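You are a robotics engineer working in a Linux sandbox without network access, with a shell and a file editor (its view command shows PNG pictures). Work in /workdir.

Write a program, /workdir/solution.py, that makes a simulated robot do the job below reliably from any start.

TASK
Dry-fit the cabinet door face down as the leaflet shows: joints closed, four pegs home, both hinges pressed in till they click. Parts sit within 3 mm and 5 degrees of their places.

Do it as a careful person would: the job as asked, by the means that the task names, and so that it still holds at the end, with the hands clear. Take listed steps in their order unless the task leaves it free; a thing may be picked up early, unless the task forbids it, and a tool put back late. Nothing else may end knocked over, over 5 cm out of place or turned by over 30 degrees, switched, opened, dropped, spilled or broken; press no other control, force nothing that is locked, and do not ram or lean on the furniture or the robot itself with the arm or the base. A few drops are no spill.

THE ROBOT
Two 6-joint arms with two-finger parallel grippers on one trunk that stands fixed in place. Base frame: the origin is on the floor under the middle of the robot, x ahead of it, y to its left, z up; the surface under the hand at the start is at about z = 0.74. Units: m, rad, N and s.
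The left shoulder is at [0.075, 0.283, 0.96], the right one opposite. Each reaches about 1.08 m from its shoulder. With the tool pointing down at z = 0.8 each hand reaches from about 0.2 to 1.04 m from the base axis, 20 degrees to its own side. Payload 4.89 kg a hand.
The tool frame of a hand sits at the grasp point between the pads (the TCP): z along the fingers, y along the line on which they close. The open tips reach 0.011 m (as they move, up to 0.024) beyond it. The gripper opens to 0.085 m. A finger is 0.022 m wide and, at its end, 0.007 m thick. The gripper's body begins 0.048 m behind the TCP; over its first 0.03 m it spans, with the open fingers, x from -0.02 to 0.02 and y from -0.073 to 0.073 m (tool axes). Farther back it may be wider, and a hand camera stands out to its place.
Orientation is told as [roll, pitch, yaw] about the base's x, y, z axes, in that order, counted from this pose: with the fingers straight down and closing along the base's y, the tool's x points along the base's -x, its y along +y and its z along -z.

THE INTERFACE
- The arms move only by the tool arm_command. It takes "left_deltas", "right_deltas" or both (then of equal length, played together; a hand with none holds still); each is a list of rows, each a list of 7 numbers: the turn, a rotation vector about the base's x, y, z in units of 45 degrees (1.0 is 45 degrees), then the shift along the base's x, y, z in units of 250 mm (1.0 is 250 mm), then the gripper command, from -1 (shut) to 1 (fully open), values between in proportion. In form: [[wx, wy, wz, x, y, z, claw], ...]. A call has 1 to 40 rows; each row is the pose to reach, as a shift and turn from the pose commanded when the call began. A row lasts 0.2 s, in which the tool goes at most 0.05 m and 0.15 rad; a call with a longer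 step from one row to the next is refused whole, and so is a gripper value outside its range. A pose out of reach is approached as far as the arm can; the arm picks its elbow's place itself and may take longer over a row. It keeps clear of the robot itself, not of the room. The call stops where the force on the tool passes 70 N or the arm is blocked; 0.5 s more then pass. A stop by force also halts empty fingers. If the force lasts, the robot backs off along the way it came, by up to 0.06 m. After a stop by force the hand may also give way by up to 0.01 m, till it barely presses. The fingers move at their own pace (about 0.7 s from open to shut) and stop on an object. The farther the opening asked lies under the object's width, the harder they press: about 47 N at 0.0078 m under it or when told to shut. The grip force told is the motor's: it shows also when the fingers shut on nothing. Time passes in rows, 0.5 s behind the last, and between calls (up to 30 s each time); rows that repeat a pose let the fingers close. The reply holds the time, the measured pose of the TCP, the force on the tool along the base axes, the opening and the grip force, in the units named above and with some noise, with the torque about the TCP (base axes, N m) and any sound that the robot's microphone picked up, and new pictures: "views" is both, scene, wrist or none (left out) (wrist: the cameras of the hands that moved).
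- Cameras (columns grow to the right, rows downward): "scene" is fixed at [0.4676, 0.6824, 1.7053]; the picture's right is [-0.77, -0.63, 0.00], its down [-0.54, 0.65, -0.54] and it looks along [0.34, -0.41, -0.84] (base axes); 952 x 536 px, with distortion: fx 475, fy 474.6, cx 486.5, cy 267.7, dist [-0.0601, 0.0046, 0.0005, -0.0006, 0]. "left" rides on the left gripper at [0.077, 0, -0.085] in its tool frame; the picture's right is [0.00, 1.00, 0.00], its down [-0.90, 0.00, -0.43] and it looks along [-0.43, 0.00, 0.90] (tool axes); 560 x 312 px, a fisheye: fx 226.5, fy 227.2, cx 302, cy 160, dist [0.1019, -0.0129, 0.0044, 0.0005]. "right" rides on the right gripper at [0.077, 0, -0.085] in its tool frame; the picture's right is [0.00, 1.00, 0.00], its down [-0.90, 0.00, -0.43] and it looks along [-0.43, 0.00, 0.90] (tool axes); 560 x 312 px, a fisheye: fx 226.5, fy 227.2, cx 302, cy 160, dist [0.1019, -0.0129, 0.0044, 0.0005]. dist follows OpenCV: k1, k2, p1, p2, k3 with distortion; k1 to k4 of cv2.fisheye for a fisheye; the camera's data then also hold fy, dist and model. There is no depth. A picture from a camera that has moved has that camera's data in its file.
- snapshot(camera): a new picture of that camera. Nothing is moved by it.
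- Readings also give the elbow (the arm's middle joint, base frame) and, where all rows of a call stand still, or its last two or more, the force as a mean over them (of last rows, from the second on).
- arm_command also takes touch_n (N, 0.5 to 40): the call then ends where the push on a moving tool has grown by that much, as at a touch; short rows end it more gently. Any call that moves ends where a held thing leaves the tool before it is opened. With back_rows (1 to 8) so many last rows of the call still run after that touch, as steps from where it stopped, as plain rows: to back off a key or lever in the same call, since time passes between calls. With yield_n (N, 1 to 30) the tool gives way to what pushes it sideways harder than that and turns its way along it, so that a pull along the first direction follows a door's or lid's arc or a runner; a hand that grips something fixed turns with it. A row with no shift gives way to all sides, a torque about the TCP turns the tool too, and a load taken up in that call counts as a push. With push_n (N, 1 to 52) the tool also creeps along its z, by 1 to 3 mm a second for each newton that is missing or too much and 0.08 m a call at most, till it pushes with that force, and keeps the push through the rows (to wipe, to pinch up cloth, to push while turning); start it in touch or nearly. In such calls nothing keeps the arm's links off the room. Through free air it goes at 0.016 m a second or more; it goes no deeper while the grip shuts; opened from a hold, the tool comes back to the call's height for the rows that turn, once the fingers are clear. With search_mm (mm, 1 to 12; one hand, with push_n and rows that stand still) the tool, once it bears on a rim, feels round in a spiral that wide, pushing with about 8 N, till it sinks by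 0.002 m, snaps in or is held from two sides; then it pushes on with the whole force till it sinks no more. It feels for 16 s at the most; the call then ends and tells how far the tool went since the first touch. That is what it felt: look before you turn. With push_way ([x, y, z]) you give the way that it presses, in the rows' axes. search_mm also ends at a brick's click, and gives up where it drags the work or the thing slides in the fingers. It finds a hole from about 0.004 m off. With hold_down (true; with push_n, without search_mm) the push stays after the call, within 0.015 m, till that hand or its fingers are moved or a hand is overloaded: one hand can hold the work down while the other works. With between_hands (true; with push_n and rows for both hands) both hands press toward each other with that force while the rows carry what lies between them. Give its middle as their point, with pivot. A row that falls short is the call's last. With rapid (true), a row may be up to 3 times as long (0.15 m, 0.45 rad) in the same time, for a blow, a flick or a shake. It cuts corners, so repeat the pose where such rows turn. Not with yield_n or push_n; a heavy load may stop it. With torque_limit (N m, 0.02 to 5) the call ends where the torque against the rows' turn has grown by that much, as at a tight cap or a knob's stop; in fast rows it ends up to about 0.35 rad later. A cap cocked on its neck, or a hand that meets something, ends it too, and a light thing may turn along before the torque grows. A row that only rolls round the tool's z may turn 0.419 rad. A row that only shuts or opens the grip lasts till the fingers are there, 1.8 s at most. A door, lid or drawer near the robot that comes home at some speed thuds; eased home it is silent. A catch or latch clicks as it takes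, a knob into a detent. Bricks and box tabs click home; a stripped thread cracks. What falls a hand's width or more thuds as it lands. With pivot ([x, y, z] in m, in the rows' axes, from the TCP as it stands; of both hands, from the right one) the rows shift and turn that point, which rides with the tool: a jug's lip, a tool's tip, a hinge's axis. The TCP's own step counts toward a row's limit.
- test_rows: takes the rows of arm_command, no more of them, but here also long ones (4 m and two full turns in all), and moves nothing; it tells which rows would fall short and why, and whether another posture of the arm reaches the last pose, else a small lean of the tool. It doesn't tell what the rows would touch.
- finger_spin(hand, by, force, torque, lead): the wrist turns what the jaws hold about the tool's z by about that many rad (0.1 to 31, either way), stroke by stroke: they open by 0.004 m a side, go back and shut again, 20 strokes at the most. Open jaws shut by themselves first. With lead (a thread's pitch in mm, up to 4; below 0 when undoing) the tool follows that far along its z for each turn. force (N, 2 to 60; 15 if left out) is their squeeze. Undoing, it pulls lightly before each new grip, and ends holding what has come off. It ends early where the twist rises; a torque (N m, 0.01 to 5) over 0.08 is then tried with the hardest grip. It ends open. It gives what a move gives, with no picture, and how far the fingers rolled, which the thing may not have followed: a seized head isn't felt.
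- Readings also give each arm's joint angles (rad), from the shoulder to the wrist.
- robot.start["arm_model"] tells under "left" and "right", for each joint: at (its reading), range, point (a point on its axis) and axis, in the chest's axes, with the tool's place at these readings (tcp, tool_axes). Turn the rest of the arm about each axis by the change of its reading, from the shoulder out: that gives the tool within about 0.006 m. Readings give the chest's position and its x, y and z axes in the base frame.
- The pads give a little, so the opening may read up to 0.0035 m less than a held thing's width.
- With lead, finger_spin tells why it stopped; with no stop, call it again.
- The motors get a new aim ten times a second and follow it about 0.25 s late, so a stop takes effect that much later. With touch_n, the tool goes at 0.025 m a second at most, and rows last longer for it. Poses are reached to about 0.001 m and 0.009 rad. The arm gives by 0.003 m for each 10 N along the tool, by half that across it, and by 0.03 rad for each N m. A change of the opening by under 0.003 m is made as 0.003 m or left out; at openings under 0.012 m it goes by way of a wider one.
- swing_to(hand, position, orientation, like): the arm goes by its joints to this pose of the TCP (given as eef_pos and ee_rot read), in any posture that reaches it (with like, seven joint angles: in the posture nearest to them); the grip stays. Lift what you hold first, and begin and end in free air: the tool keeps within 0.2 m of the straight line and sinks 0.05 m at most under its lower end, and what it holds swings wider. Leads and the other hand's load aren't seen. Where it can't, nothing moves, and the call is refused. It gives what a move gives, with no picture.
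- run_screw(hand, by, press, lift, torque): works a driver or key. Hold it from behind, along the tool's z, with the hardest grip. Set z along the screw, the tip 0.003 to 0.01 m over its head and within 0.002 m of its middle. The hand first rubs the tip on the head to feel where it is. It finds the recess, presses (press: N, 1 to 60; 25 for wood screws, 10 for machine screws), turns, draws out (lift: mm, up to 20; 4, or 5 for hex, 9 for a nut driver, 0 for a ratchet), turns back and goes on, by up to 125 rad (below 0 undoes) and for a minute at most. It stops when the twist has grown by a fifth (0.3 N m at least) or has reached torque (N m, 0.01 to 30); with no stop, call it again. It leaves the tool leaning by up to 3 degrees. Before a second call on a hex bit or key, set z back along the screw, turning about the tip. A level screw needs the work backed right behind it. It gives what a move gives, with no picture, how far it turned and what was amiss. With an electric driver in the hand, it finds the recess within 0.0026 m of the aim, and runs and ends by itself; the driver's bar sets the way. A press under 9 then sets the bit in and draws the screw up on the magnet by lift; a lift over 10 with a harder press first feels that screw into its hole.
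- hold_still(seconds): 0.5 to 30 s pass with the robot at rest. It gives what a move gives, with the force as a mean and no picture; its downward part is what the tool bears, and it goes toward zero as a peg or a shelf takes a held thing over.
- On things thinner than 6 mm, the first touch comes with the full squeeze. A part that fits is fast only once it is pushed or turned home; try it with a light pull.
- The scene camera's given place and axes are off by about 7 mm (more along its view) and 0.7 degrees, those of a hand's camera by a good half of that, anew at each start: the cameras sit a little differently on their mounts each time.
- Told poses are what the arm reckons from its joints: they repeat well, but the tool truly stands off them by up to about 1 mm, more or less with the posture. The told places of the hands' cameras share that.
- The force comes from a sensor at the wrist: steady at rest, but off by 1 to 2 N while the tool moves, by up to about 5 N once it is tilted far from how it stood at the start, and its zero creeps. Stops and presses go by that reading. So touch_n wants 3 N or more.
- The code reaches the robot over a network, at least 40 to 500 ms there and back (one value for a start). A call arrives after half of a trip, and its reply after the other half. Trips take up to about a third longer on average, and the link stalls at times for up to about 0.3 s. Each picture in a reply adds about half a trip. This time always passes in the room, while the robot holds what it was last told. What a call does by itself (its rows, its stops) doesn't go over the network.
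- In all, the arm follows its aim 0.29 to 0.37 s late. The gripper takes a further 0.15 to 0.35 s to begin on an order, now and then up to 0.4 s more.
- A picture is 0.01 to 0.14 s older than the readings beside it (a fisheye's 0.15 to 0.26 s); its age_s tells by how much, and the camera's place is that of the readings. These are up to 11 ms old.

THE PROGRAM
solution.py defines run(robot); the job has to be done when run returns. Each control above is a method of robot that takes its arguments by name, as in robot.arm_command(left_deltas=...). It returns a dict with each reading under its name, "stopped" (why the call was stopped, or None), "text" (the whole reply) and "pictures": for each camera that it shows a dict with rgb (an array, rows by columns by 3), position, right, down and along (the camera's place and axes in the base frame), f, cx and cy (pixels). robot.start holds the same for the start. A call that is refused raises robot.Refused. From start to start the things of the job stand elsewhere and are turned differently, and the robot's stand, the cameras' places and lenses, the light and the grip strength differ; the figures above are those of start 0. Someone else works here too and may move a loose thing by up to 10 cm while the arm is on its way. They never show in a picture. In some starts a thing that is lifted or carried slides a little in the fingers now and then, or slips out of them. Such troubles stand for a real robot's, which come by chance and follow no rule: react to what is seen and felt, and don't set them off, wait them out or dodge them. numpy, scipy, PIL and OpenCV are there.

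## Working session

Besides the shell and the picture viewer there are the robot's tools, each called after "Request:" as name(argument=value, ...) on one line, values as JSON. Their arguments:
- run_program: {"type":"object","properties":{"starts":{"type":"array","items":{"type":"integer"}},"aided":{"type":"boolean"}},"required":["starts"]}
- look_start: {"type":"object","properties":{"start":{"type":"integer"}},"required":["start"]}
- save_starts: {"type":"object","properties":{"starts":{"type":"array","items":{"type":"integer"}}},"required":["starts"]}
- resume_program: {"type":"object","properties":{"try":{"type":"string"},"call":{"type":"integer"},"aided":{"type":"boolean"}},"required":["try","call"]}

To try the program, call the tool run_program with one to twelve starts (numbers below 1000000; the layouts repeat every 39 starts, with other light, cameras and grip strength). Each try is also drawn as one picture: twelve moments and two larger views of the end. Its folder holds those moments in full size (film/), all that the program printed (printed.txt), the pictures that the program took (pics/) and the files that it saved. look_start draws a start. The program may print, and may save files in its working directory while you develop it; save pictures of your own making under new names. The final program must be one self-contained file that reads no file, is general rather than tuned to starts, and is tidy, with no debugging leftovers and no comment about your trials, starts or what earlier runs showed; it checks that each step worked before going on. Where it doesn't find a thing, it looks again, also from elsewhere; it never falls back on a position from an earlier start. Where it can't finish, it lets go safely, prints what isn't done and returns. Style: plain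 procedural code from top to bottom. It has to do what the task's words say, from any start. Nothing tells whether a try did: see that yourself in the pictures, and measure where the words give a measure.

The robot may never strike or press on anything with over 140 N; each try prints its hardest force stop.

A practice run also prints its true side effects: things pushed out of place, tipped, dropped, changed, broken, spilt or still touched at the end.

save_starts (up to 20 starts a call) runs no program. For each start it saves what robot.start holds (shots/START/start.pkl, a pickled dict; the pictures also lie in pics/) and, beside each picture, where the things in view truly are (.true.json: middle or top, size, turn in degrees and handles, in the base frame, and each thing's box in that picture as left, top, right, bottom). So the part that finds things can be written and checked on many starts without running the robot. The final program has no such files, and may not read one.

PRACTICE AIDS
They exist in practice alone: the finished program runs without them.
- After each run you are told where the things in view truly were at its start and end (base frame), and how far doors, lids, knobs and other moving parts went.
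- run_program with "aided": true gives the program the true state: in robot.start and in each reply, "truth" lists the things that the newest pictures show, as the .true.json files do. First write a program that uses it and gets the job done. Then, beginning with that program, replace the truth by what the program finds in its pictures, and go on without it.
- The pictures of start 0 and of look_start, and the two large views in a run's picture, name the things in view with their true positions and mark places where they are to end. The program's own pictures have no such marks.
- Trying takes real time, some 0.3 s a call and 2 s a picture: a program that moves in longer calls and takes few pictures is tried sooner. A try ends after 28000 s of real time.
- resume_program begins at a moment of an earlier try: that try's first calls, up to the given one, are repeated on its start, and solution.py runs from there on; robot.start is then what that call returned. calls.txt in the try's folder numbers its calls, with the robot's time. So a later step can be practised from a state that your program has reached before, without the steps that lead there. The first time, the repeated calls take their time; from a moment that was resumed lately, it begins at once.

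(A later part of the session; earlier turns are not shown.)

```bash
cd /workdir; cat src/a_base.py src/b_vision.py
```

```text
"""Dry-fit the beadboard cabinet door: rails, planks, plain stile, pegs, hinges."""
import cv2
import numpy as np
from scipy.spatial.transform import Rotation

X, Y, Z = np.eye(3)
DEG = np.pi / 180
TABLE = 0.74
BOARD = TABLE + 0.009
SIDE = {"left": 1, "right": -1}

# A wooden part's frame lies in the middle of its top face, y along it, the grooved or
# mortised side towards -x. A peg's lies in its middle, z along it. A hinge's lies in its
# middle, z up the arm, x towards the narrow side of the flange.
WOOD = {"hinge stile": (0.150, 0.150, 0.019),  # half length without and with tenons, thickness
        "plain stile": (0.150, 0.150, 0.019),
        "rail": (0.076, 0.104, 0.019),
        "plank": (0.099, 0.107, 0.012)}
COUNT = {"hinge stile": 1, "plain stile": 1, "rail": 2, "plank": 3, "hinge": 2, "peg": 4}
FLANGE = [(-0.0183, -0.0305), (-0.003, -0.031), (0.0182, -0.0168),
          (0.0182, 0.0168), (-0.003, 0.031), (-0.0183, 0.0305)]
BOXES = {"hinge stile": [((-0.025, -0.15, -0.019), (0.025, 0.15, 0))],
         "plain stile": [((-0.025, -0.15, -0.019), (0.025, 0.15, 0))],
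         "rail": [((-0.025, -0.076, -0.019), (0.025, 0.076, 0)),
                  ((-0.015, -0.104, -0.0125), (0.015, 0.104, -0.0065))],
         "plank": [((-0.025, -0.107, -0.012), (0.025, 0.107, 0))],
         "hinge": [((-0.016, -0.016, -0.039), (0.016, 0.016, -0.027)),
                   ((-0.0185, -0.03, -0.027), (0, 0.03, -0.025)),
                   ((0, -0.02, -0.027), (0.0185, 0.02, -0.025)),
                   ((-0.003, -0.009, -0.025), (0.01, 0.009, 0.039))],
         "peg": [((-0.004, -0.004, -0.02), (0.004, 0.004, 0.02))]}

state = {}     # the robot, the openings that its hands were last told, and the place of the door
aims = {}      # the poses that the hands were last told
readings = {}  # the robot's newest readings
parts = []     # the parts found: kind, pose, and whether they are placed in the door


class Trouble(Exception):
    """A step did not go as it should."""


# ---------------------------------------------------------------- geometry

def turn(vector):
    return Rotation.from_rotvec(vector).as_matrix()


def turn_vector(R):
    return Rotation.from_matrix(R).as_rotvec()


def unit(v):
    return v / (np.linalg.norm(v, axis=-1, keepdims=True) + 1e-12)


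def wrap(angle):
    return (angle + np.pi) % (2 * np.pi) - np.pi


def frame(position=(0, 0, 0), yaw=0.0, pitch=0.0, roll=0.0):
    T = np.eye(4)
    T[:3, :3] = Rotation.from_euler("xyz", [roll, pitch, yaw]).as_matrix()
    T[:3, 3] = position
    return T


def inverse(T):
    return np.linalg.inv(T)


def apply(T, points):
    return np.asarray(points) @ T[:3, :3].T + T[:3, 3]


def apply_all(poses, points):
    return points @ poses[..., :3, :3].swapaxes(-1, -2) + poses[..., None, :3, 3]


def dot(a, b):
    return (a * b).sum(-1)


def shifted(T, by):
    return frame(by) @ T


def turned(T, vector):
    T = T.copy()
    T[:3, :3] = turn(vector) @ T[:3, :3]
    return T


def yaw_of(T):
    return np.arctan2(-T[0, 1], T[1, 1])


def lean_of(T):
    return np.arccos(np.clip(T[2, 2], -1, 1))


def flat(T, z):
    return frame([T[0, 3], T[1, 3], z], yaw_of(T))


def lattice(low, high, gap):
    lines = [np.linspace(a, b, int((b - a) / gap) + 2) for a, b in zip(low, high)]
    return np.stack(np.meshgrid(*lines), -1).reshape(-1, len(low))


def body(kind):
    return np.vstack([lattice(low, high, 0.026) for low, high in BOXES[kind]])


def inside(part, points, margin):
    q = apply(inverse(part["pose"]), points)
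    return np.any([((q > np.subtract(low, margin)) & (q < np.add(high, margin))).all(-1)
                   for low, high in BOXES[part["kind"]]], axis=0)

# ---------------------------------------------------------------- cameras

mounts = {}  # for each hand, its camera's true pose as seen from the TCP in the camera's told axes


def camera(view):
    return view["told"] @ mounts[view["hand"]]


def bend(view, angle):
    k, a = view["dist"], angle * angle
    return angle * (1 + a * (k[0] + a * (k[1] + a * (k[2] + a * k[3]))))


def project(view, points):
    q = apply(inverse(camera(view)), points)
    off = np.hypot(q[..., 0], q[..., 1]) + 1e-12
    scale = bend(view, np.minimum(np.arctan2(off, q[..., 2]), 1.6)) / off
    return q[..., :2] * scale[..., None] * view["focus"] + view["centre"]


def rays(view, pixels):
    q = (pixels - view["centre"]) / view["focus"]
    off = np.linalg.norm(q, axis=-1, keepdims=True) + 1e-12
    angles = np.linspace(0, 1.6, 800)
    angle = np.interp(off, bend(view, angles), angles)
    return np.concatenate([q / off * np.sin(angle), np.cos(angle)], -1) @ camera(view)[:3, :3].T


def sample(image, pixels, how=cv2.INTER_LINEAR):
    pixels = pixels.astype(np.float32)
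    return cv2.remap(image, pixels[..., 0], pixels[..., 1], how)


def fingertip(opening):
    """How far the fingertips stand out beyond the TCP."""
    return np.sqrt(0.0575 ** 2 - (opening / 2 - 0.0055) ** 2) - 0.033


def make_view(hand, picture, tool, opening):
    """A picture with its camera, and for each pixel how far it is from fingers and rim."""
    told = tool.copy()
    axes = np.array([picture["right"], picture["down"], picture["along"]]).T
    told[:3, :3] = Rotation.from_matrix(axes).as_matrix()
    mounts.setdefault(hand, frame(apply(inverse(told), picture["position"])))
    view = {"hand": hand, "told": told, "tool": tool, "dist": picture["dist"],
            "focus": np.array([picture["f"], picture["fy"]]),
            "centre": np.array([picture["cx"], picture["cy"]]),
            "image": cv2.GaussianBlur(picture["rgb"].astype(np.float32), (0, 0), 0.6)}
    free = np.zeros(view["image"].shape[:2], np.uint8)
    cv2.circle(free, tuple(int(c) for c in view["centre"]), 278, 1, -1)
    free[:1], free[:, -1:], free[-10:] = 0, 0, 0
    inner, tip = opening / 2, fingertip(opening)
    pad = [(0.011, inner, tip), (0.011, inner + 0.008, tip),
           (0.011, inner, tip - 0.04), (0.011, inner + 0.017, tip - 0.04)]
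    links = [(0.018, inner - 0.004, tip - 0.038), (0.018, inner + 0.032, tip - 0.044),
             (0.02, 0.003, -0.07), (0.02, 0.064, -0.07)]
    for side in (-1, 1):
        for shape in (pad, links):
            corners = [(sx * x, side * y, z) for x, y, z in shape for sx in (-1, 1)]
            hull = cv2.convexHull(project(view, apply(tool, corners)).astype(np.int32))
            cv2.fillConvexPoly(free, hull, 0)
    view["room"] = cv2.distanceTransform(free, cv2.DIST_L2, 3)
    return view


def greyness(rgb, wood):
    """Blue in excess of what wood of the given colour has; steel stands out in it."""
    return rgb[..., 2] - rgb[..., 0] * wood[..., 2] / (wood[..., 0] + 1)


def peg_tint(rgb):
    """How much more purple, and darker, a colour is; a lying peg stands out in it, even in shade."""
    return np.log(np.maximum(rgb, 0) + 8) @ np.float32([1.9, -4.1, 1.9])


# ---------------------------------------------------------------- outlines of the parts
# A row holds a point of an edge, the normal of its face, and the way out of that face.

def edge(a, b, normal, count):
    a, b = np.array(a, float), np.array(b, float)
    steps = (np.arange(count)[:, None] + 1) / (count + 1)
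    tail = np.r_[normal, np.cross(unit(b - a), normal)]
    return np.hstack([a + steps * (b - a), np.tile(tail, (count, 1))])


def ring(corners, normal, counts):
    """The edges of a face whose corners run anticlockwise about its normal."""
    ends = zip(corners, np.roll(corners, -1, axis=0), counts)
    return np.vstack([edge(a, b, normal, n) for a, b, n in ends])


def oblong(x0, x1, y0, y1, z, counts):
    return ring([(x0, y0, z), (x1, y0, z), (x1, y1, z), (x0, y1, z)], Z, counts)


def hole(x, y, z, radius, count):
    angle = np.arange(count) * 2 * np.pi / count
    out = np.c_[np.cos(angle), np.sin(angle), 0 * angle]
    return np.hstack([[x, y, z] + radius * out, np.tile(Z, (count, 1)), -out])


def make_outlines():
    stile = [oblong(-0.025, 0.025, -0.15, 0.15, 0, (12, 28, 12, 28))]
    stile += [hole(-0.013, s * 0.125, 0, 0.0038, 10) for s in (-1, 1)]
    bores = [hole(0.0025, s * 0.07, 0, 0.0173, 20) for s in (-1, 1)]
    bores += [hole(-0.007, y, 0, 0.0038, 6) for y in (-0.0925, -0.0475, 0.0475, 0.0925)]
    rail = [oblong(-0.025, 0.025, -0.076, 0.076, 0, (12, 24, 12, 24))]
    rail += [oblong(-0.015, 0.015, 0.078, 0.104, -0.0065, (0, 4, 0, 4)),
             oblong(-0.015, 0.015, -0.104, -0.078, -0.0065, (0, 4, 0, 4))]
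    rail += [hole(0, s * 0.088, -0.0065, 0.0042, 8) for s in (-1, 1)]
    plank = [oblong(-0.025, 0.025, -0.099, 0.099, 0, (16, 24, 16, 24))]
    arm = [(0.0095, -0.009), (0.0095, 0.009), (-0.0028, 0.008), (-0.0028, -0.008)]
    hinge = [ring([(*a, z), (*b, z), (*b, 0.039), (*a, 0.039)], normal, (4 * (z < -0.015), 16, 8, 16))
             for a, b, normal, z in zip(arm, np.roll(arm, -1, 0), (X, Y, -X, -Y), (-0.018, -0.012, -0.011, -0.012))]
    hinge += [ring([(x, y, -0.025) for x, y in FLANGE], Z, (5, 9, 2, 9, 5, 16)),
              oblong(-0.001, 0.0095, -0.0077, 0.0077, 0.039, (4, 4, 4, 4))]
    pads = []  # of the open hand, in the tool's frame
    for s in (-1, 1):
        a, b, c, d = [(0.0097, s * 0.049, 0.009), (0.0097, s * 0.042, 0.009),
                      (-0.0095, s * 0.042, 0.009), (-0.0095, s * 0.042, -0.028)]
        for start, end, normal in ((b, a, X), (c, b, -s * Y), (d, c, -s * Y)):
            pads.append(edge(*(start, end)[::-s], normal, 8))
    return {"hinge stile": np.vstack(stile + bores), "plain stile": np.vstack(stile), "pads": np.vstack(pads),
            "rail": np.vstack(rail), "plank": np.vstack(plank), "hinge": np.vstack(hinge)}


OUTLINES = make_outlines()


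def peg_outline(eye, low, high):
    """The flanks and ends of a peg's length between two heights, for an eye in the peg's frame."""
    front = unit(eye * [1, 1, 0])
    side = np.cross(Z, front)
    ends = np.array([low + 0.0008, high - 0.0008])[:, None] * Z
    rows = [edge(*(ends + s * 0.004 * side)[::s], front, 8) for s in (-1, 1)]
    for end, z in ((-1, low), (1, high)):
        away = front * (-1 if (eye[2] - z) * end > 0 else 1)
        for angle in np.linspace(-0.8, 0.8, 6):
            out = away * np.cos(angle) + side * np.sin(angle)
            point = 0.0044 * out + z * Z if abs(z) < 0.02 else 0.0036 * out + end * 0.0196 * Z
            normal = unit(eye - point)
            rim = unit(np.cross(np.cross(Z, out), normal))
            rows.append([np.r_[point, normal, rim * np.sign(rim @ (out + end * Z * abs(normal @ front)))]])
    return np.vstack(rows)


def outline(part, view):
    """The points of a part's outline that the view shows, their edges' ways, their ways out,
    and, where the flank under them shows as well, the points at its foot."""
    T = view["tool"] if part["kind"] == "pads" else part["pose"]
    eye = apply(inverse(T), camera(view)[:3, 3])
    rows = peg_outline(eye, part.get("sunk", 0) - 0.02, 0.02) if part["kind"] == "peg" else OUTLINES[part["kind"]]
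    shown = (unit(eye - rows[:, :3]) * rows[:, 3:6]).sum(1) > 0.25
    if part["kind"] == "hinge":  # only steel that faces upwards looks grey
        shown &= rows[:, 3:6] @ T[2, :3] > 0.7
    if part["kind"] != "pads":
        shown &= sample(view["room"], project(view, apply(T, rows[:, :3]))[None])[0] > 4
    for other in parts if part.get("placed") and part["kind"] in WOOD else []:
        if other is not part and other["placed"]:  # joints hide edges
            shown &= ~inside(other, apply(T, rows[:, :3]), 0.002 if other["kind"] in WOOD else 0.005)
    point, normal, out = np.hsplit(rows[shown], 3)
    near = dot(eye - point, out) > 0
    if part["kind"] == "hinge":  # its rounded edges look grey farther down
        point[:, 2] -= near * (normal[:, 2] > 0.9) * np.where(point[:, 2] > 0, 0.004, 0.0017)
    foot = point.copy()
    if part["kind"] in WOOD:
        rim = (abs(point[:, 0]) > 0.0249) | (abs(point[:, 1]) > 0.149)
        foot[rim & near, 2] = -WOOD[part["kind"]][2]
    return apply(T, point), np.cross(normal, out) @ T[:3, :3].T, out @ T[:3, :3].T, apply(T, foot)


# ---------------------------------------------------------------- fitting outlines to pictures

def find_edges(part, view, reach):
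    """For each point of the outline in view, the nearest clear edge within reach (pixels)."""
    point, along, out, foot = outline(part, view)
    if not len(point):
        return None
    pixel = project(view, point)
    tangent = unit(project(view, point + 1e-4 * along) - pixel)
    across = tangent[:, ::-1] * [1, -1]
    across *= np.sign(((project(view, point + 1e-4 * out) - pixel) * across).sum(1))[:, None]
    steps = np.arange(-reach - 1, reach + 1.01, 0.25)
    line = np.vstack([pixel, project(view, foot)])[:, None] + steps[:, None] * np.tile(across, (2, 1))[:, None]
    profile = np.mean([sample(view["image"], line + k * np.tile(tangent, (2, 1))[:, None], cv2.INTER_CUBIC)
                       for k in (-1, 0, 1)], axis=0)
    drop = (profile[:, :-4] - profile[:, 4:]) / (profile.mean((1, 2))[:, None, None] + 25)
    if part["kind"] == "hinge":
        around = sample(view["image"], (pixel + 7 * across)[None])[0]
        slope = 2.5 * greyness(drop, np.median(around, axis=0))
    elif part["kind"] == "peg" and lean_of(part["pose"]) > 1:
        slope = peg_tint(profile[:, :-4]) - peg_tint(profile[:, 4:])
    else:
        expected = (drop.sum(2) > 0) == (part["kind"] in WOOD)  # wood is light, pegs and pads are dark
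        slope = np.linalg.norm(drop, axis=2) * np.where(expected, 1, 0.5)
    steps, slope = steps[2:-2], np.mean(np.vsplit(slope, 2), axis=0)
    peaks = (slope[:, 1:-1] >= slope[:, 2:]) & (slope[:, 1:-1] > slope[:, :-2])
    merit = peaks * slope[:, 1:-1] * np.exp(-0.5 * (steps[1:-1] / (0.6 * reach)) ** 2)
    row, best = np.arange(len(point)), merit.argmax(1) + 1
    before, peak, after = (slope[row, best + k] for k in (-1, 0, 1))
    offset = steps[best] + 0.25 * np.clip((after - before) / (4 * peak - 2 * before - 2 * after + 1e-9), -1, 1)
    found = pixel + offset[:, None] * across
    plane = unit(np.cross(rays(view, found - tangent), rays(view, found + tangent)))
    return point, plane, np.clip(peak / 0.1, 0, 1) * (merit.max(1) > 0.015), offset


def agreement(part, views):
    """The share of a part's outline that the views confirm, and the number of points judged."""
    found = [f for f in (find_edges(part, view, 3) for view in views) if f]
    good = np.concatenate([[0]] + [f[2] * (abs(f[3]) < 1.2) for f in found])
    return good.mean(), len(good) - 1


def fit(group, views, reaches=(5, 3, 2, 1.5), give=0.0003, calibrate=False):
    """Move the parts till their outlines lie on the edges seen. Their height and lean stay
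    within about give (m); with calibrate the mount of the views' camera is fitted as well."""
    first = [part["pose"].copy() for part in group]
    size = 6 * len(group) + 6
    stiff = 1 / np.array([0.02, 0.02, give, 12 * give, 12 * give, 0.3]) ** 2
    for reach in np.repeat(reaches, 2):
        H, g = np.zeros((size, size)), np.zeros(size)
        for i, part in enumerate(group):
            T, own = part["pose"], np.arange(6 * i, 6 * i + 6)
            H[own, own] += 1e16 if part["kind"] == "pads" else stiff
            g[own] += stiff * np.r_[T[:3, 3] - first[i][:3, 3], turn_vector(T[:3, :3] @ first[i][:3, :3].T)]
            for view in views:
                found = find_edges(part, view, reach)
                if not found:
                    continue
                point, plane, strength, offset = found
                C = camera(view)
                ray = point - C[:3, 3]
                pull = plane * view["focus"][0] / np.linalg.norm(ray, axis=1)[:, None]
                J = np.hstack([pull, np.cross(point - T[:3, 3], pull),
                               -pull @ C[:3, :3], -np.cross(ray, pull) @ C[:3, :3]])
                weight = strength / (1 + (offset / (0.3 * reach)) ** 2)
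                index = np.r_[own, size - 6:size]
                H[np.ix_(index, index)] += J.T @ (J * weight[:, None])
                g[index] += J.T @ (weight * (pull * ray).sum(1))
        H[-6:, -6:] += np.eye(6) * (1e4 if calibrate else 1e16)
        step = -np.linalg.solve(H, g).reshape(-1, 6)
        for part, s in zip(group, step):
            part["pose"] = turned(shifted(part["pose"], s[:3]), s[3:])
        if calibrate:
            mounts[views[0]["hand"]] = mounts[views[0]["hand"]] @ frame(step[-1, :3], *step[-1, :2:-1])


# ---------------------------------------------------------------- finding parts from above

CELL = 0.002
REST = {kind: [frame([0, 0, WOOD[kind][2]])] for kind in WOOD}  # how parts lie on a level top
REST["hinge"] = [frame([0, 0, z], 0, -lean * DEG) @ frame(yaw=roll * DEG) for z, lean, roll in
                 ((0.012, 104, 0), (0.039, 0, 0), (0.016, 96, 180), (0.0195, 99, 124), (0.0195, 99, -124))]
REST["peg"] = [frame([0, 0, 0.004], 0, -90 * DEG), frame([0, 0, 0.02])]
HOLDER_DEPTH = 0.013


def mosaic(views, low, high, level):
    """The views laid onto a level: rows along x, columns along y."""
    x, y = np.meshgrid(*(np.arange(a, b, CELL) for a, b in zip(low, high)), indexing="ij")
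    points = np.dstack([x, y, np.full_like(x, level)])
    total = 0
    for view in views:
        pixels = project(view, points)
        far = np.linalg.norm(points - camera(view)[:3, 3], axis=2)
        weight = np.clip(sample(view["room"], pixels) / 15 - 0.4, 0, 1) ** 2 * (0.35 / far) ** 12
        total = total + np.dstack([sample(view["image"], pixels), np.ones_like(x)]) * weight[..., None]
    total = total + 1e-5 * cv2.GaussianBlur(total, (0, 0), 8) + 1e-9 * total.mean((0, 1)) + 1e-20  # fills what is unseen
    return (total[..., :3] / total[..., 3:]).astype(np.float32)


def patch(image, x, y, half_x, half_y):
    """At each cell, the mean over an oblong that lies at (x, y) from it."""
    size = (2 * round(half_y / CELL) + 1, 2 * round(half_x / CELL) + 1)
    return np.roll(cv2.blur(image, size), (-round(x / CELL), -round(y / CELL)), (0, 1))


def likeness(kind, light, grey, tint):
    """How much each cell looks like the middle of an unturned part of this kind."""
    if kind in WOOD:
        half = WOOD[kind][0]
        drops = [patch(light, s * 0.02, t * half / 2, 0.002, half / 2 - 0.004)
                 - patch(light, s * 0.03, t * half / 2, 0.002, half / 2 - 0.004)
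                 for s in (-1, 1) for t in (-1, 1)]
        for t in (-1, 1):
            if kind == "rail":
                drops.append(patch(light, 0, t * 0.096, 0.01, 0.004) - patch(light, 0, t * 0.112, 0.01, 0.002))
                drops += [patch(light, s * 0.02, t * 0.07, 0.002, 0.002)
                          - patch(light, s * 0.022, t * 0.086, 0.002, 0.006) for s in (-1, 1)]
            else:
                drops.append(patch(light, 0, t * (half - 0.006), 0.018, 0.002)
                             - patch(light, 0, t * (half + 0.008), 0.018, 0.004))
            if kind == "hinge stile":
                drops.append(patch(light, 0, t * 0.03, 0.014, 0.01) - patch(light, 0.002, t * 0.07, 0.01, 0.01))
    elif kind == "lying peg":
        drops = [patch(tint, x, 0, 0.006, 0.002) - patch(tint, x, s * 0.01, 0.006, 0.002)
                 for x in (-0.01, 0.01) for s in (-1, 1)]
        drops += [patch(tint, s * 0.014, 0, 0.002, 0.002) - patch(tint, s * 0.026, 0, 0.002, 0.002) for s in (-1, 1)]
    elif kind == "standing hinge":
        drops = [patch(grey, -0.011, s * 0.02, 0.004, 0.004) - patch(grey, x, s * y, 0.002, 0.004)
                 for s in (-1, 1) for x, y in ((-0.026, 0.02), (-0.011, 0.04), (0.016, 0.03))]
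        drops.append(patch(grey, 0.006, 0, 0.008, 0.012) - patch(grey, -0.026, 0, 0.002, 0.02))
    else:
        arm = [patch(grey, x, 0, 0.01, 0.004) - patch(grey, x, s * 0.016, 0.01, 0.002)
               for x in (-0.028, -0.004) for s in (-1, 1)]
        drops = arm + [patch(grey, -0.03, 0, 0.004, 0.004) - patch(grey, -0.05, 0, 0.004, 0.006),
                       patch(grey, 0.03, 0, 0.004, 0.012) - patch(grey, 0.052, 0, 0.002, 0.012)]
        drops += [patch(grey, 0.028, s * 0.014, 0.004, 0.004) - patch(grey, -0.01, s * 0.02, 0.01, 0.004) for s in (-1, 1)]
    drops = np.tanh(np.array(drops) / 0.2)
    return 0.7 * drops.mean(0) + 0.3 * drops.min(0)


def summits(score, yaw, low):
    """The places (x, y, yaw) where a score peaks, best first."""
    i, j = np.nonzero((score == cv2.dilate(score, np.ones((15, 15)))) & (score > 0.2))
    return np.c_[low[0] + i * CELL, low[1] + j * CELL, yaw[i, j]][np.argsort(-score[i, j])]


def spot(kinds, views, low, high, level=BOARD + 0.016):
    """For each kind, the likeliest places in an area."""
    rgb = mosaic(views, low, high, level) + 8
    images = np.log(rgb.mean(2)), np.log(rgb[..., 2] / rgb[..., 0]), peg_tint(rgb)
    rows, columns, _ = rgb.shape
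    side = int(np.hypot(rows, columns)) + 2
    best = {kind: np.full((2, rows, columns), -1.0) for kind in kinds}
    for degrees in range(0, 180, 3):
        M = cv2.getRotationMatrix2D((columns / 2, rows / 2), -degrees, 1)
        M[:, 2] += (side - columns) / 2, (side - rows) / 2
        askew = [cv2.warpAffine(image, M, (side, side), borderMode=cv2.BORDER_REPLICATE) for image in images]
        for kind in kinds:
            for flip in (1, -1) if "hinge" in kind and kind not in WOOD else (1,):
                score = likeness(kind, *(image[::flip, ::flip] for image in askew))[::flip, ::flip]
                score = cv2.warpAffine(score, M, (columns, rows), flags=cv2.WARP_INVERSE_MAP)
                best[kind][1][score > best[kind][0]] = (degrees + 90 - 90 * flip) * DEG
                best[kind][0] = np.maximum(best[kind][0], score)
    return {kind: summits(score, yaw, low) for kind, (score, yaw) in best.items()}


def spot_pegs(views, low, high):
    """Places that look dark at all the heights of a standing peg."""
    darkness = []
    for level in (0.017, 0.024, 0.031):
        green = np.log(mosaic(views, low, high, BOARD + level)[..., 1] + 8)
        darkness.append(patch(green, 0, 0, 0.012, 0.012) - patch(green, 0, 0, 0.002, 0.002))
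    return summits(2 * np.min(darkness, axis=0), 0 * green, low)


def ground(point):
    """The height of what a loose part rests on at a point: the door, the board or the table."""
    point = np.r_[point[:2], BOARD + 0.015]
    on_door = any(inside(part, point, 0.001) for part in parts if part["placed"] and part["kind"] in WOOD)
    return BOARD + 0.019 if on_door else float(floor(point))


def guesses(shape, x, y, yaw):
    """Poses that a part spotted at this place may have."""
    below = ground([x, y])
    if shape in WOOD:
        top = BOARD + WOOD[shape][2]
        leans = [(0, 0, 0), (0, 12, 0), (0, -12, 0), (0, 0, 4), (0, 0, -4)]
        if state["overviews"] > 1:  # it may have fallen onto another part
            leans += [(0.019, 0, 0), (0.01, 0, 6), (0.01, 0, -6), (0.01, 22, 0), (0.01, -22, 0)]
        flips = (0, np.pi) if "stile" in shape else (0,)
        return [frame([x, y, top + z], yaw + flip, a * DEG, b * DEG) for z, a, b in leans for flip in flips]
    if shape == "peg":
        return [frame([x, y, below + 0.02])]
    if shape == "lying peg":
        return [frame([x, y, z], yaw) @ REST["peg"][0] for z in {below, float(floor(np.array([x, y, 0])))}]
    if shape == "standing hinge":
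        return [frame([x, y, below + 0.039], yaw + a * DEG) for a in (0, -20, 20, 180)]
    lying = [rest for rest in REST["hinge"] if lean_of(rest) > 1]
    ledges = [frame([x, y, max(below, BOARD) - 0.0045], yaw, a * DEG, b * DEG) @ rest  # partly over an edge
              for rest in lying[:2] for a, b in ((8, 0), (-8, 0), (-3, 11), (-3, -11))]
    return [frame([x, y, below], yaw) @ rest for rest in lying] + ledges


def nearest_views(views, point, count):
    usable = [v for v in views if sample(v["room"], project(v, point[None])[None])[0, 0] > 15]
    return sorted(usable, key=lambda v: np.linalg.norm(camera(v)[:3, 3] - point))[:count]


def nearest_rest(kind, pose):
    return max(REST[kind], key=lambda T: T[2, :3] @ pose[2, :3])


def resting(kind, pose):
    """The nearest pose in which a part rests on a level top."""
    rest = nearest_rest(kind, pose)
    up = pose[:3, :3] @ rest[2, :3]
    level = turned(pose, unit(np.cross(up, Z)) * np.arccos(np.clip(up[2], -1, 1)))
    level[2, 3] = ground(pose[:3, 3]) + rest[2, 3]
    return level


def recognise(kind, poses, views):
    """The best fit of a part that begins at one of the poses, with its agreement."""
    found = []
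    for pose in poses:
        near = nearest_views(views, pose[:3, 3], 4)
        part = {"kind": kind, "placed": False, "pose": pose, "level": False}
        if kind == "peg":
            tries = [dict(part, sunk=sunk) for sunk in (0, HOLDER_DEPTH) if not sunk or lean_of(pose) < 1]
        else:
            fit([part], near, (5, 3), give=0.001)
            fit([part], near, (3, 2, 1.5), give=0.01 if kind in WOOD else 0.003)
            level = resting(kind, part["pose"])
            tries = [dict(part, pose=level)]
            if lean_of(part["pose"] @ inverse(level)) > 2 * DEG or abs((part["pose"] - level)[2, 3]) > 0.003:
                found.append(dict(part, score=agreement(part, near)[0]))
        for part in tries:
            fit([part], near, give=1e-5)
            found.append(dict(part, score=agreement(part, near)[0], level=True))
    for part in found:
        points, back_up = apply(part["pose"], body(kind)), part["pose"][2, 0]
        if kind in WOOD:
            part["score"] -= 0.2 * ((points[:, 2] - floor(points.mean(0))).min() < -0.003)
        elif kind == "hinge":
            part["score"] -= 0.2 * ((points[:, 2] - floor(points)).min() < -0.005)
            part["score"] -= 0.3 * (abs(back_up) > 0.75 and (screw_evidence(part, near) > 0.08) == (back_up > 0))
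    return max(found, key=lambda part: part["score"] + (0.05 if kind in WOOD else 0.1) * part["level"])


def screw_evidence(hinge, views):
    """How much darker the upper face of a lying hinge's arm is where its front has two screws."""
    y, z = np.meshgrid(np.linspace(-0.002, 0.002, 5), np.linspace(-0.003, 0.003, 7))
    x = 0 * y + (0.0095 if hinge["pose"][2, 0] > 0 else -0.0028)
    dips = []
    for view in views:
        pixels = [project(view, apply(hinge["pose"], np.dstack([x, y, z + at]))) for at in (0.002, 0.024, 0.013, 0.033)]
        if all(sample(view["room"], p).min() > 2 for p in pixels):
            dark = [np.log(sample(view["image"], p).mean((1, 2)).min() + 8) for p in pixels]
            dips.append((dark[2] + dark[3] - dark[0] - dark[1]) / 2)
    return np.mean(dips) if dips else 0


def groove_evidence(rail, views):
    """Above zero where the views show the dark groove on the side that the rail's pose says."""
    votes = [0]
    for view in views:
        eye = apply(inverse(rail["pose"]), camera(view)[:3, 3])
        side = np.sign(eye[0])
        y, z = np.meshgrid(np.linspace(-0.06, 0.06, 25), np.linspace(-0.003, -0.016, 14))
        pixels = project(view, apply(rail["pose"], np.dstack([0 * y + side * 0.025, y, z])))
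        seen = (sample(view["room"], pixels) > 3).all(0)
        if abs(eye[0]) > 0.05 and seen.sum() > 8:
            light = np.log(sample(view["image"], pixels, cv2.INTER_CUBIC)[:, seen].mean((1, 2)) + 8)
            dip = min(light[:4].max(), light[-4:].max()) - light[4:10].min()
            along = unit(pixels[0, -1] - pixels[0, 0])
            size = abs((pixels[0, 12] - pixels[-1, 12]) @ [along[1], -along[0]])
            votes.append(-side * min(dip - 0.06, 0.2) * np.clip(size - 4, 0, 3))
    return sum(votes)
```

```bash
cd /workdir; cat src/c_room.py src/d_motion.py src/e_plan.py
```

```text
# ---------------------------------------------------------------- reach and free room

DOWN = np.diag([-1.0, 1, -1, 1])  # the tool's axes when it points straight down
CORNER, SHAPE = np.array([0.45, -0.7]), (400, 825)
LEVELS = TABLE + 0.0005 + np.r_[np.arange(0, 0.1, 0.004), np.arange(0.1, 0.31, 0.015)]


def backed(T, by):
    return T @ frame([0, 0, -by])


def posture(hand, tools):
    """For poses of the tool: the arm's stretch and heading, the last joint's angle, and
    points along the underside of the wrist's housing."""
    x, z = tools[..., :3, 0], tools[..., :3, 2]
    wrist = tools[..., :3, 3] - 0.242 * z
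    out = wrist - [0.06, 0.42 * SIDE[hand], 0.96]
    swerve = np.arcsin(np.minimum(1, 0.134 / np.hypot(out[..., 0], out[..., 1])))
    heading = np.arctan2(out[..., 1], out[..., 0]) + SIDE[hand] * swerve
    across = np.stack([-np.sin(heading), np.cos(heading), 0 * heading], -1)
    link = unit(np.cross(z, across))
    arm = out - 0.1 * link
    stretch = np.sqrt(dot(arm, arm) - dot(arm, across) ** 2)
    roll = np.arctan2(dot(np.cross(link, x), z), -dot(x, link))
    housing = [wrist - 0.1 * link - 0.06 * Z + SIDE[hand] * s * across for s in (-0.05, 0, 0.05, 0.1, 0.15, 0.2)]
    return stretch, heading, roll, np.stack(housing, -2)


def hand_points(opening):
    """Points on the fingers, the camera and the wrist, in the tool's frame."""
    inner, tip = opening / 2, fingertip(max(0, opening - 0.012))
    fingers = [(0.011, inner, tip), (0.011, inner + 0.008, tip), (0.011, inner + 0.012, tip - 0.018),
               (0.011, inner + 0.017, tip - 0.036), (0.019, inner + 0.032, tip - 0.044), (0.02, 0.07, -0.06)]
    points = [(s * x, t * y, z) for x, y, z in fingers for s in (-1, 0, 1) for t in (-1, 1)]
    points += [(x, y, z) for x in (0.06, 0.095) for y in (-0.025, 0, 0.025) for z in (-0.078, -0.12)]
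    for radius, z in ((0.042, -0.08), (0.048, -0.13), (0.062, -0.19), (0.066, -0.25)):
        points += [(radius * np.cos(a), radius * np.sin(a), z) for a in np.arange(12) * 30 * DEG]
    return np.array(points)


def floor(points):
    """The height of the board or the table under the points."""
    x, y, _ = np.moveaxis(apply(inverse(state["place"]), points), -1, 0)
    table = np.where((x > -0.33) & (abs(y) < 0.6), TABLE, 0)
    return np.where((x > -0.3) & (x < 0.05) & (abs(y) < 0.44), BOARD, table)


def fixtures():
    """The fence, the leaflet that leans back behind it, and the pegs' holder, as posed boxes."""
    fence = (0.025, -0.156, -0.02), (0.045, 0.156, -0.005)
    steps = [((0.064 + 0.008 * k, -0.212, -0.03), (0.27, 0.212, -0.012 + 0.0165 * k)) for k in range(17)]
    holder = (-0.0175, -0.019, -0.02), (0.0175, 0.019, HOLDER_DEPTH - 0.02)
    return ([(state["place"], fence)] + [(state["leaflet"], box) for box in steps]
            + [(T, holder) for T in state["holder"]])


def room_map(without=None, more=()):
    """For each level and cell, the distance across to the nearest thing that stands higher."""
    boxes = [(part["pose"], box) for part in parts if part is not without for box in BOXES[part["kind"]]]
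    solids = [apply(T, lattice(*box, 1)) for T, box in boxes + fixtures() + list(more)]
    top = np.zeros(SHAPE, np.float32)
    for corners in sorted(solids, key=lambda c: c[:, 2].max()):
        cells = np.rint((corners[:, :2] - CORNER) / CELL).astype(np.int32)
        cv2.fillConvexPoly(top, cv2.convexHull(cells[:, ::-1].copy()), corners[:, 2].max())
    return CELL * np.array([cv2.distanceTransform(np.uint8(top < z), cv2.DIST_L2, 3) for z in LEVELS])


def clearance(room, points):
    """The least distance of each set of points from the things in the room."""
    cell = np.clip(np.rint((points[..., :2] - CORNER) / CELL).astype(int), 0, np.subtract(SHAPE, 1))
    level = np.maximum(0, np.searchsorted(LEVELS, points[..., 2]) - 1)
    return room[level, cell[..., 0], cell[..., 1]].min(-1)


def strain(hand, tools, room, points):
    """How awkward poses of the tool are: 0 if free and easy, infinite if blocked or out of reach."""
    stretch, _, roll, housing = posture(hand, tools)
    points = np.concatenate([apply_all(tools, points), housing], -2)
    gap = clearance(room, points)
    above = ((points[..., 2] - floor(points)).min(-1) > 0.0005) & (tools[..., 2, 2] < -0.55)
    cost = (np.maximum(0, 0.014 - gap) / 0.006) ** 2 + (np.maximum(0, stretch - 0.76) / 0.035) ** 2
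    return np.where((gap > 0) & above & (stretch < 0.803) & (abs(roll) < 2.85), cost, np.inf)


# ---------------------------------------------------------------- moving the arms

def tool(hand):
    return frame(readings[hand + "_eef_pos"], *readings[hand + "_ee_rot"][::-1]) @ DOWN


def force(hand):
    return np.array(readings[hand + "_contact_force"])


def miss(hand, goal):
    """How far the tool is from a pose, a turn counted on a lever of 0.1 m."""
    off = inverse(goal) @ tool(hand)
    return max(np.linalg.norm(off[:3, 3]), 0.1 * np.linalg.norm(turn_vector(off[:3, :3])))


def between(hand, start, goal, step=0.045):
    """Poses from start to goal; the tool turns about the vertical the way that the wrist allows."""
    ends = []
    for T in (start, goal):
        lean = unit(np.cross(-Z, T[:3, 2])) * np.arccos(np.clip(-T[2, 2], -1, 1))
        x, heading = -turn(-lean) @ T[:3, 0], posture(hand, T)[1]
        ends.append(np.r_[T[:3, 3], lean[:2], heading + wrap(np.arctan2(x[1], x[0]) - heading)])
    way = ends[1] - ends[0]
    count = int(max(np.linalg.norm(way[:3]) / step, np.linalg.norm(way[3:]) / 0.13)) + 1
    return [turned(frame(s[:3], s[5]) @ DOWN, [s[3], s[4], 0]) for s in np.linspace(*ends, count + 1)[1:]]


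def follow(hand, poses, **options):
    """Lead the tool through the poses. Tells whether it was stopped on the way."""
    claw = 2 * state[hand] / 0.085 - 1
    while poses:
        start = aims[hand]
        turns = [turn_vector(T[:3, :3] @ start[:3, :3].T) for T in poses[:40]]
        count = next((i for i, t in enumerate(turns) if np.linalg.norm(t) > 2.5), len(turns))
        rows = [[*t / (45 * DEG), *(T[:3, 3] - start[:3, 3]) / 0.25, claw] for t, T in zip(turns[:count], poses)]
        reply = state["robot"].arm_command(**{hand + "_deltas": rows}, **options)
        readings.update(reply)
        state["sounds"] += str(reply.get("heard", ""))
        aims[hand] = tool(hand) if reply["stopped"] else poses[count - 1]
        trace(hand, reply, len(rows), options)  # DBG
        if "left the tool" in str(reply["stopped"]):
            state["held"] = None
            raise Trouble("a part slipped out of the %s hand" % hand)
        if reply["stopped"]:
            return True
        poses = poses[count:]
    return False


def move(hand, goal, step=0.045, **options):
    return follow(hand, between(hand, aims[hand], goal, step), **options)


def nudge(hand, shift, step=0.045, **options):
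    return move(hand, shifted(aims[hand], shift), step, **options)


def line_up(hand, goal, point):
    """Correct the tool's pose till a point that it holds (tool axes) is where it would be at goal."""
    for _ in range(3):
        twist = turn_vector(goal[:3, :3] @ tool(hand)[:3, :3].T)
        twist *= abs(twist) > 0.0055  # the wrist turns in steps of half a degree
        off = apply(goal, point) - apply(turned(tool(hand), twist), point)
        log("line up", (off * 1000).round(1), (twist * 1000).round())  # DBG
        if twist.any() or np.linalg.norm(off) > 0.0004:
            move(hand, shifted(turned(aims[hand], twist), 0.7 * off))
        else:
            break


def grip(hand, opening):
    state[hand] = opening
    follow(hand, [aims[hand]] * 2)


def sweep(hand, stops):
    """Go through free air by way of some poses, and come to rest at the last."""
    poses = [T for a, b in zip([aims[hand]] + stops, stops) if not np.allclose(a, b) for T in between(hand, a, b)]
    if follow(hand, poses + [stops[-1]] * 2):
        raise Trouble("the %s hand was stopped on its way" % hand)
    if miss(hand, stops[-1]) > 0.0015:
        aims[hand] = tool(hand)
        move(hand, stops[-1])
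    if miss(hand, stops[-1]) > 0.004:
        aims[hand] = tool(hand)
        raise Trouble("the %s hand did not get where it was sent" % hand)


def fly(hand, goal):
    """Rise above everything on the table and go straight to a pose up there."""
    sweep(hand, [shifted(aims[hand], max(0, 0.98 - aims[hand][2, 3]) * Z), goal])


def park(hand):
    fly(hand, frame([0.52, 0.55 * SIDE[hand], 1.06]) @ DOWN)


def use(hand):
    """Get the other hand out of the way."""
    if state["working"] not in (hand, None):
        park(state["working"])
    state["working"] = hand


def travel(hand, goal, load=None):
    """Bring the tool to a pose in free air by the lowest way that keeps clear of everything."""
    use(hand)
    start, room = aims[hand], room_map(load)
    points = hand_points(max(state[hand], readings[hand + "_width"]))
    if load:
        points = np.vstack([points, apply(inverse(load["grasp"]), body(load["kind"]))])
    routes = []
    for lift in (0, 0.02, 0.045, 0.08, 0.14):
        for pull in (0, 0.07, 0.16):
            height = min(max(start[2, 3], goal[2, 3]), 0.86) + lift
            ups = [shifted(T, max(0, height - T[2, 3]) * Z) for T in (start, goal)]
            stops = [start, ups[0], shifted(ups[0], -pull * X), shifted(ups[1], -pull * X), ups[1], goal]
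            legs = [(a, b) for a, b in zip(stops, stops[1:]) if not np.allclose(a, b)] or [(goal, goal)]
            path = np.array([start] + [T for a, b in legs for T in between(hand, a, b, 0.015)])
            stretch, _, roll, housing = posture(hand, path)
            swept = np.concatenate([apply_all(path, points), housing], -2)
            across = swept[path[:, 2, 3] > height - 0.001] - 0.008 * Z
            gap = clearance(room, across).min() if across[..., 2].min() > BOARD else 0
            cost = 200 * max(0, 0.015 - gap) + 2 * (clearance(room, swept).min() <= 0) + 3 * lift + pull
            routes.append((cost + 100 * max(0, stretch.max() - 0.805) + 5 * (abs(roll).max() > 3), stops[1:]))
        if min(cost for cost, _ in routes) < 3 * lift + 0.1:
            break
    cost, stops = min(routes, key=lambda route: route[0])
    if cost > 0.7: log("awkward travel", hand, start[:3, 3], goal[:3, 3], round(cost, 2))  # DBG
    sweep(hand, stops)


def picture(hand):
    shot = state["robot"].snapshot(camera=hand)["pictures"][hand]
    keep(hand, shot)  # DBG
    return make_view(hand, shot, tool(hand), readings[hand + "_width"])


# ---------------------------------------------------------------- choosing grasps and ways

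GIRTH = dict.fromkeys(WOOD, (0.05, 0, 0)) | {"hinge": (0.0125, 0.018, 0), "peg": (0.008, 0.008, 0.04)}
HALF_TURN, QUARTER_TURN = frame(yaw=np.pi), frame(yaw=np.pi / 2)


def width(kind, grasp):
    """How much of a part lies between the pads."""
    return abs(grasp[:3, 1]) @ GIRTH[kind]


def opening_for(kind, grasp):
    return width(kind, grasp) + 0.013


def pinch(opening, x, lowest, pitch, roll=0):
    """The tool, closing along y, with its fingertips at x and their lower corner at a height."""
    pitch, roll = pitch * DEG, roll * DEG
    T = frame([x, 0, lowest + 0.011 * abs(np.sin(pitch))], 0, pitch, roll) @ DOWN
    return backed(T, fingertip(opening))


def make_grasps(kind):
    """The poses of the tool on a part of this kind, and what speaks against each."""
    lying = inverse(REST[kind][0])
    if kind in WOOD:
        depths = ((0.0098, 0), (0.0075, 0.7)) if kind == "plank" else ((0.015, 0), (0.012, 0.5))
        options = [(QUARTER_TURN @ pinch(0.05, x, -depth, pitch), cost + abs(x) * 30 + abs(pitch) / 30)
                   for x in (0, -0.02, 0.02, -0.04, 0.04) for pitch in (0, -20, 20) for depth, cost in depths]
    elif kind == "hinge":
        options = [(pinch(0.018, 0.004 - 0.012 * np.sin(pitch * DEG), -0.02, pitch), cost)
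                   for pitch, cost in ((-25, 0), (-33, 0.4), (-40, 1), (25, 0.3))]
        for lying, z in ((lying, 0), (inverse(REST[kind][2]), -0.0015)):  # with its back up, or its front
            options += [(lying @ pinch(0.018, -0.003 - 0.00027 * pitch, z + lowest, pitch), abs(pitch) / 100)
                        for pitch, lowest in ((-52, 0.0033), (-20, 0.006), (0, 0.007), (15, 0.007), (30, 0.006))]
            options += [(lying @ pinch(0.018, -0.005, z + lowest, pitch, roll), cost + abs(roll) / 6)
                        for pitch, lowest, cost in ((0, 0.0105, 0.4), (-12, 0.0105, 0.4), (0, 0.0125, 1.5))
                        for roll in (0, -10, 10, -20, 20)]
        for side in (-1, 1):  # on its side
            options += [(frame([0.0034, 0, 0], side * yaw * DEG) @ pinch(0.0125, x, lowest, pitch), 2)
                        for yaw, x, lowest, pitch in ((90, 0, -0.02, -53), (90, 0.004, -0.008, -99),
                                                      (70, 0.006, -0.008, -99), (110, 0.006, -0.008, -99))]
    else:
        options = [(pinch(0.008, -0.009 * np.sin(pitch * DEG), 0.005, pitch), (pitch / 25) ** 2)
                   for pitch in (0, -10, -20, -28, -35, -42)]
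        options += [(lying @ pinch(0.008, -0.007, 0.001, -45), 3.5)]
        options += [(lying @ pinch(0.008, x, 0.001, pitch), 20 * abs(x) + abs(pitch) / 15)
                    for x in (0, -0.012, -0.022) for pitch in (0, -15, 15)]
        options += [(lying @ QUARTER_TURN @ pinch(0.04, x, 0.001, pitch), 2 + 100 * abs(x))
                    for x, pitch in ((0, 0), (0.008, 0), (-0.008, 0), (0.009, -20))]
    options += [(T @ HALF_TURN, cost) for T, cost in options]
    return np.array([T for T, _ in options]), np.array([cost for _, cost in options])


GRASPS = {kind: make_grasps(kind) for kind in COUNT}


def likes(kind, pose):
    """The poses in which a part looks and fits the same as in this one."""
    if kind == "peg" and lean_of(pose) > 1:
        return [pose, pose @ frame(roll=np.pi)]
    count = {"plank": 2, "peg": 24}.get(kind, 1)
    return [pose @ frame(yaw=2 * np.pi * k / count) for k in range(count)]


def grasp_costs(kind, poses, room):
    """The cost of taking or leaving a part, for each of its poses, each hand and each grasp."""
    grasps, costs = GRASPS[kind]
    tools = np.array(poses)[:, None] @ grasps
    points = np.array([hand_points(opening_for(kind, grasp)) for grasp in grasps])
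    stages = (tools, backed(tools, 0.03), backed(tools, 0.09), shifted(tools, 0.04 * Z))
    return costs + np.stack([np.max([strain(hand, T, room, points) for T in stages], axis=0)
                             + 0.3 * posture(hand, tools)[0] for hand in SIDE], axis=1)


def free_spots(part, room):
    """Poses in which a part would stand, or lie as it does now, level and clear of the rest,
    and the cost of each."""
    kind = part["kind"]
    rests = [rest for rest in REST[kind] if lean_of(rest) < 1 or rest is nearest_rest(kind, part["pose"])]
    spots = lattice((-0.28, -0.56, 0), (0.02, 0.56, 0), 0.017)[::2]
    spots = apply(state["place"], spots)
    spots[:, 2] = floor(spots)
    turns = np.array([frame(yaw=a * DEG) @ rest for a in range(0, 360, 30) for rest in rests])
    poses = np.array([frame(spot) for spot in spots])[:, None] @ turns
    points = apply_all(poses, body(kind))
    level = np.all([floor(points + by) == spots[:, 2, None, None]
                    for by in lattice((-0.004, -0.004, 0), (0.004, 0.004, 0), 1)[::2]], axis=(0, -1))
    gap = clearance(room, points)
    usable = np.argwhere(level & (gap > 0.016))
    chosen = tuple(np.random.default_rng(0).permutation(usable)[:500].T)
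    return poses[chosen], (np.maximum(0, 0.04 - gap[chosen]) / 0.02) ** 2


def plan(part, targets, extra=0, relays=True):
    """The cheapest way to bring a part to one of the targets, directly or with stops on free
    spots. Gives the cost, and of the first leg the hand, the grasp, where the part is taken,
    where it is left, and whether that is the target."""
    kind, room = part["kind"], room_map(part)
    sources = likes(kind, part["pose"])
    taking = grasp_costs(kind, sources, room)
    distance = np.linalg.norm(np.array(targets)[:, :3, 3] - part["pose"][:3, 3], axis=1)
    leaving = grasp_costs(kind, targets, room) + (extra + distance)[:, None, None]
    leaving += np.where((np.array(targets)[:, None] @ GRASPS[kind][0])[:, None, :, 2, 2] > -0.69, np.inf, 0)
    ends = list(targets)
    if relays and (taking.min(0) + leaving.min(0)).min() > 3:
        spots, cost = free_spots(part, room)
        stopping = grasp_costs(kind, spots, room)
        onward = (stopping + leaving.min(0)).min((1, 2)) + cost + 1.5
        twice = (stopping + (stopping + onward[:, None, None]).min(0)).min((1, 2)) + cost + 1.5
        leaving = np.vstack([leaving, stopping + np.minimum(onward, twice)[:, None, None]])
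        ends += list(spots)
    total = taking.min(0) + leaving.min(0)
    h, g = np.unravel_index(total.argmin(), total.shape)
    end = leaving[:, h, g].argmin()
    return {"cost": total[h, g], "hand": list(SIDE)[h], "grasp": GRASPS[kind][0][g],
            "from": sources[taking[:, h, g].argmin()], "to": ends[end], "last": end < len(targets)}
```

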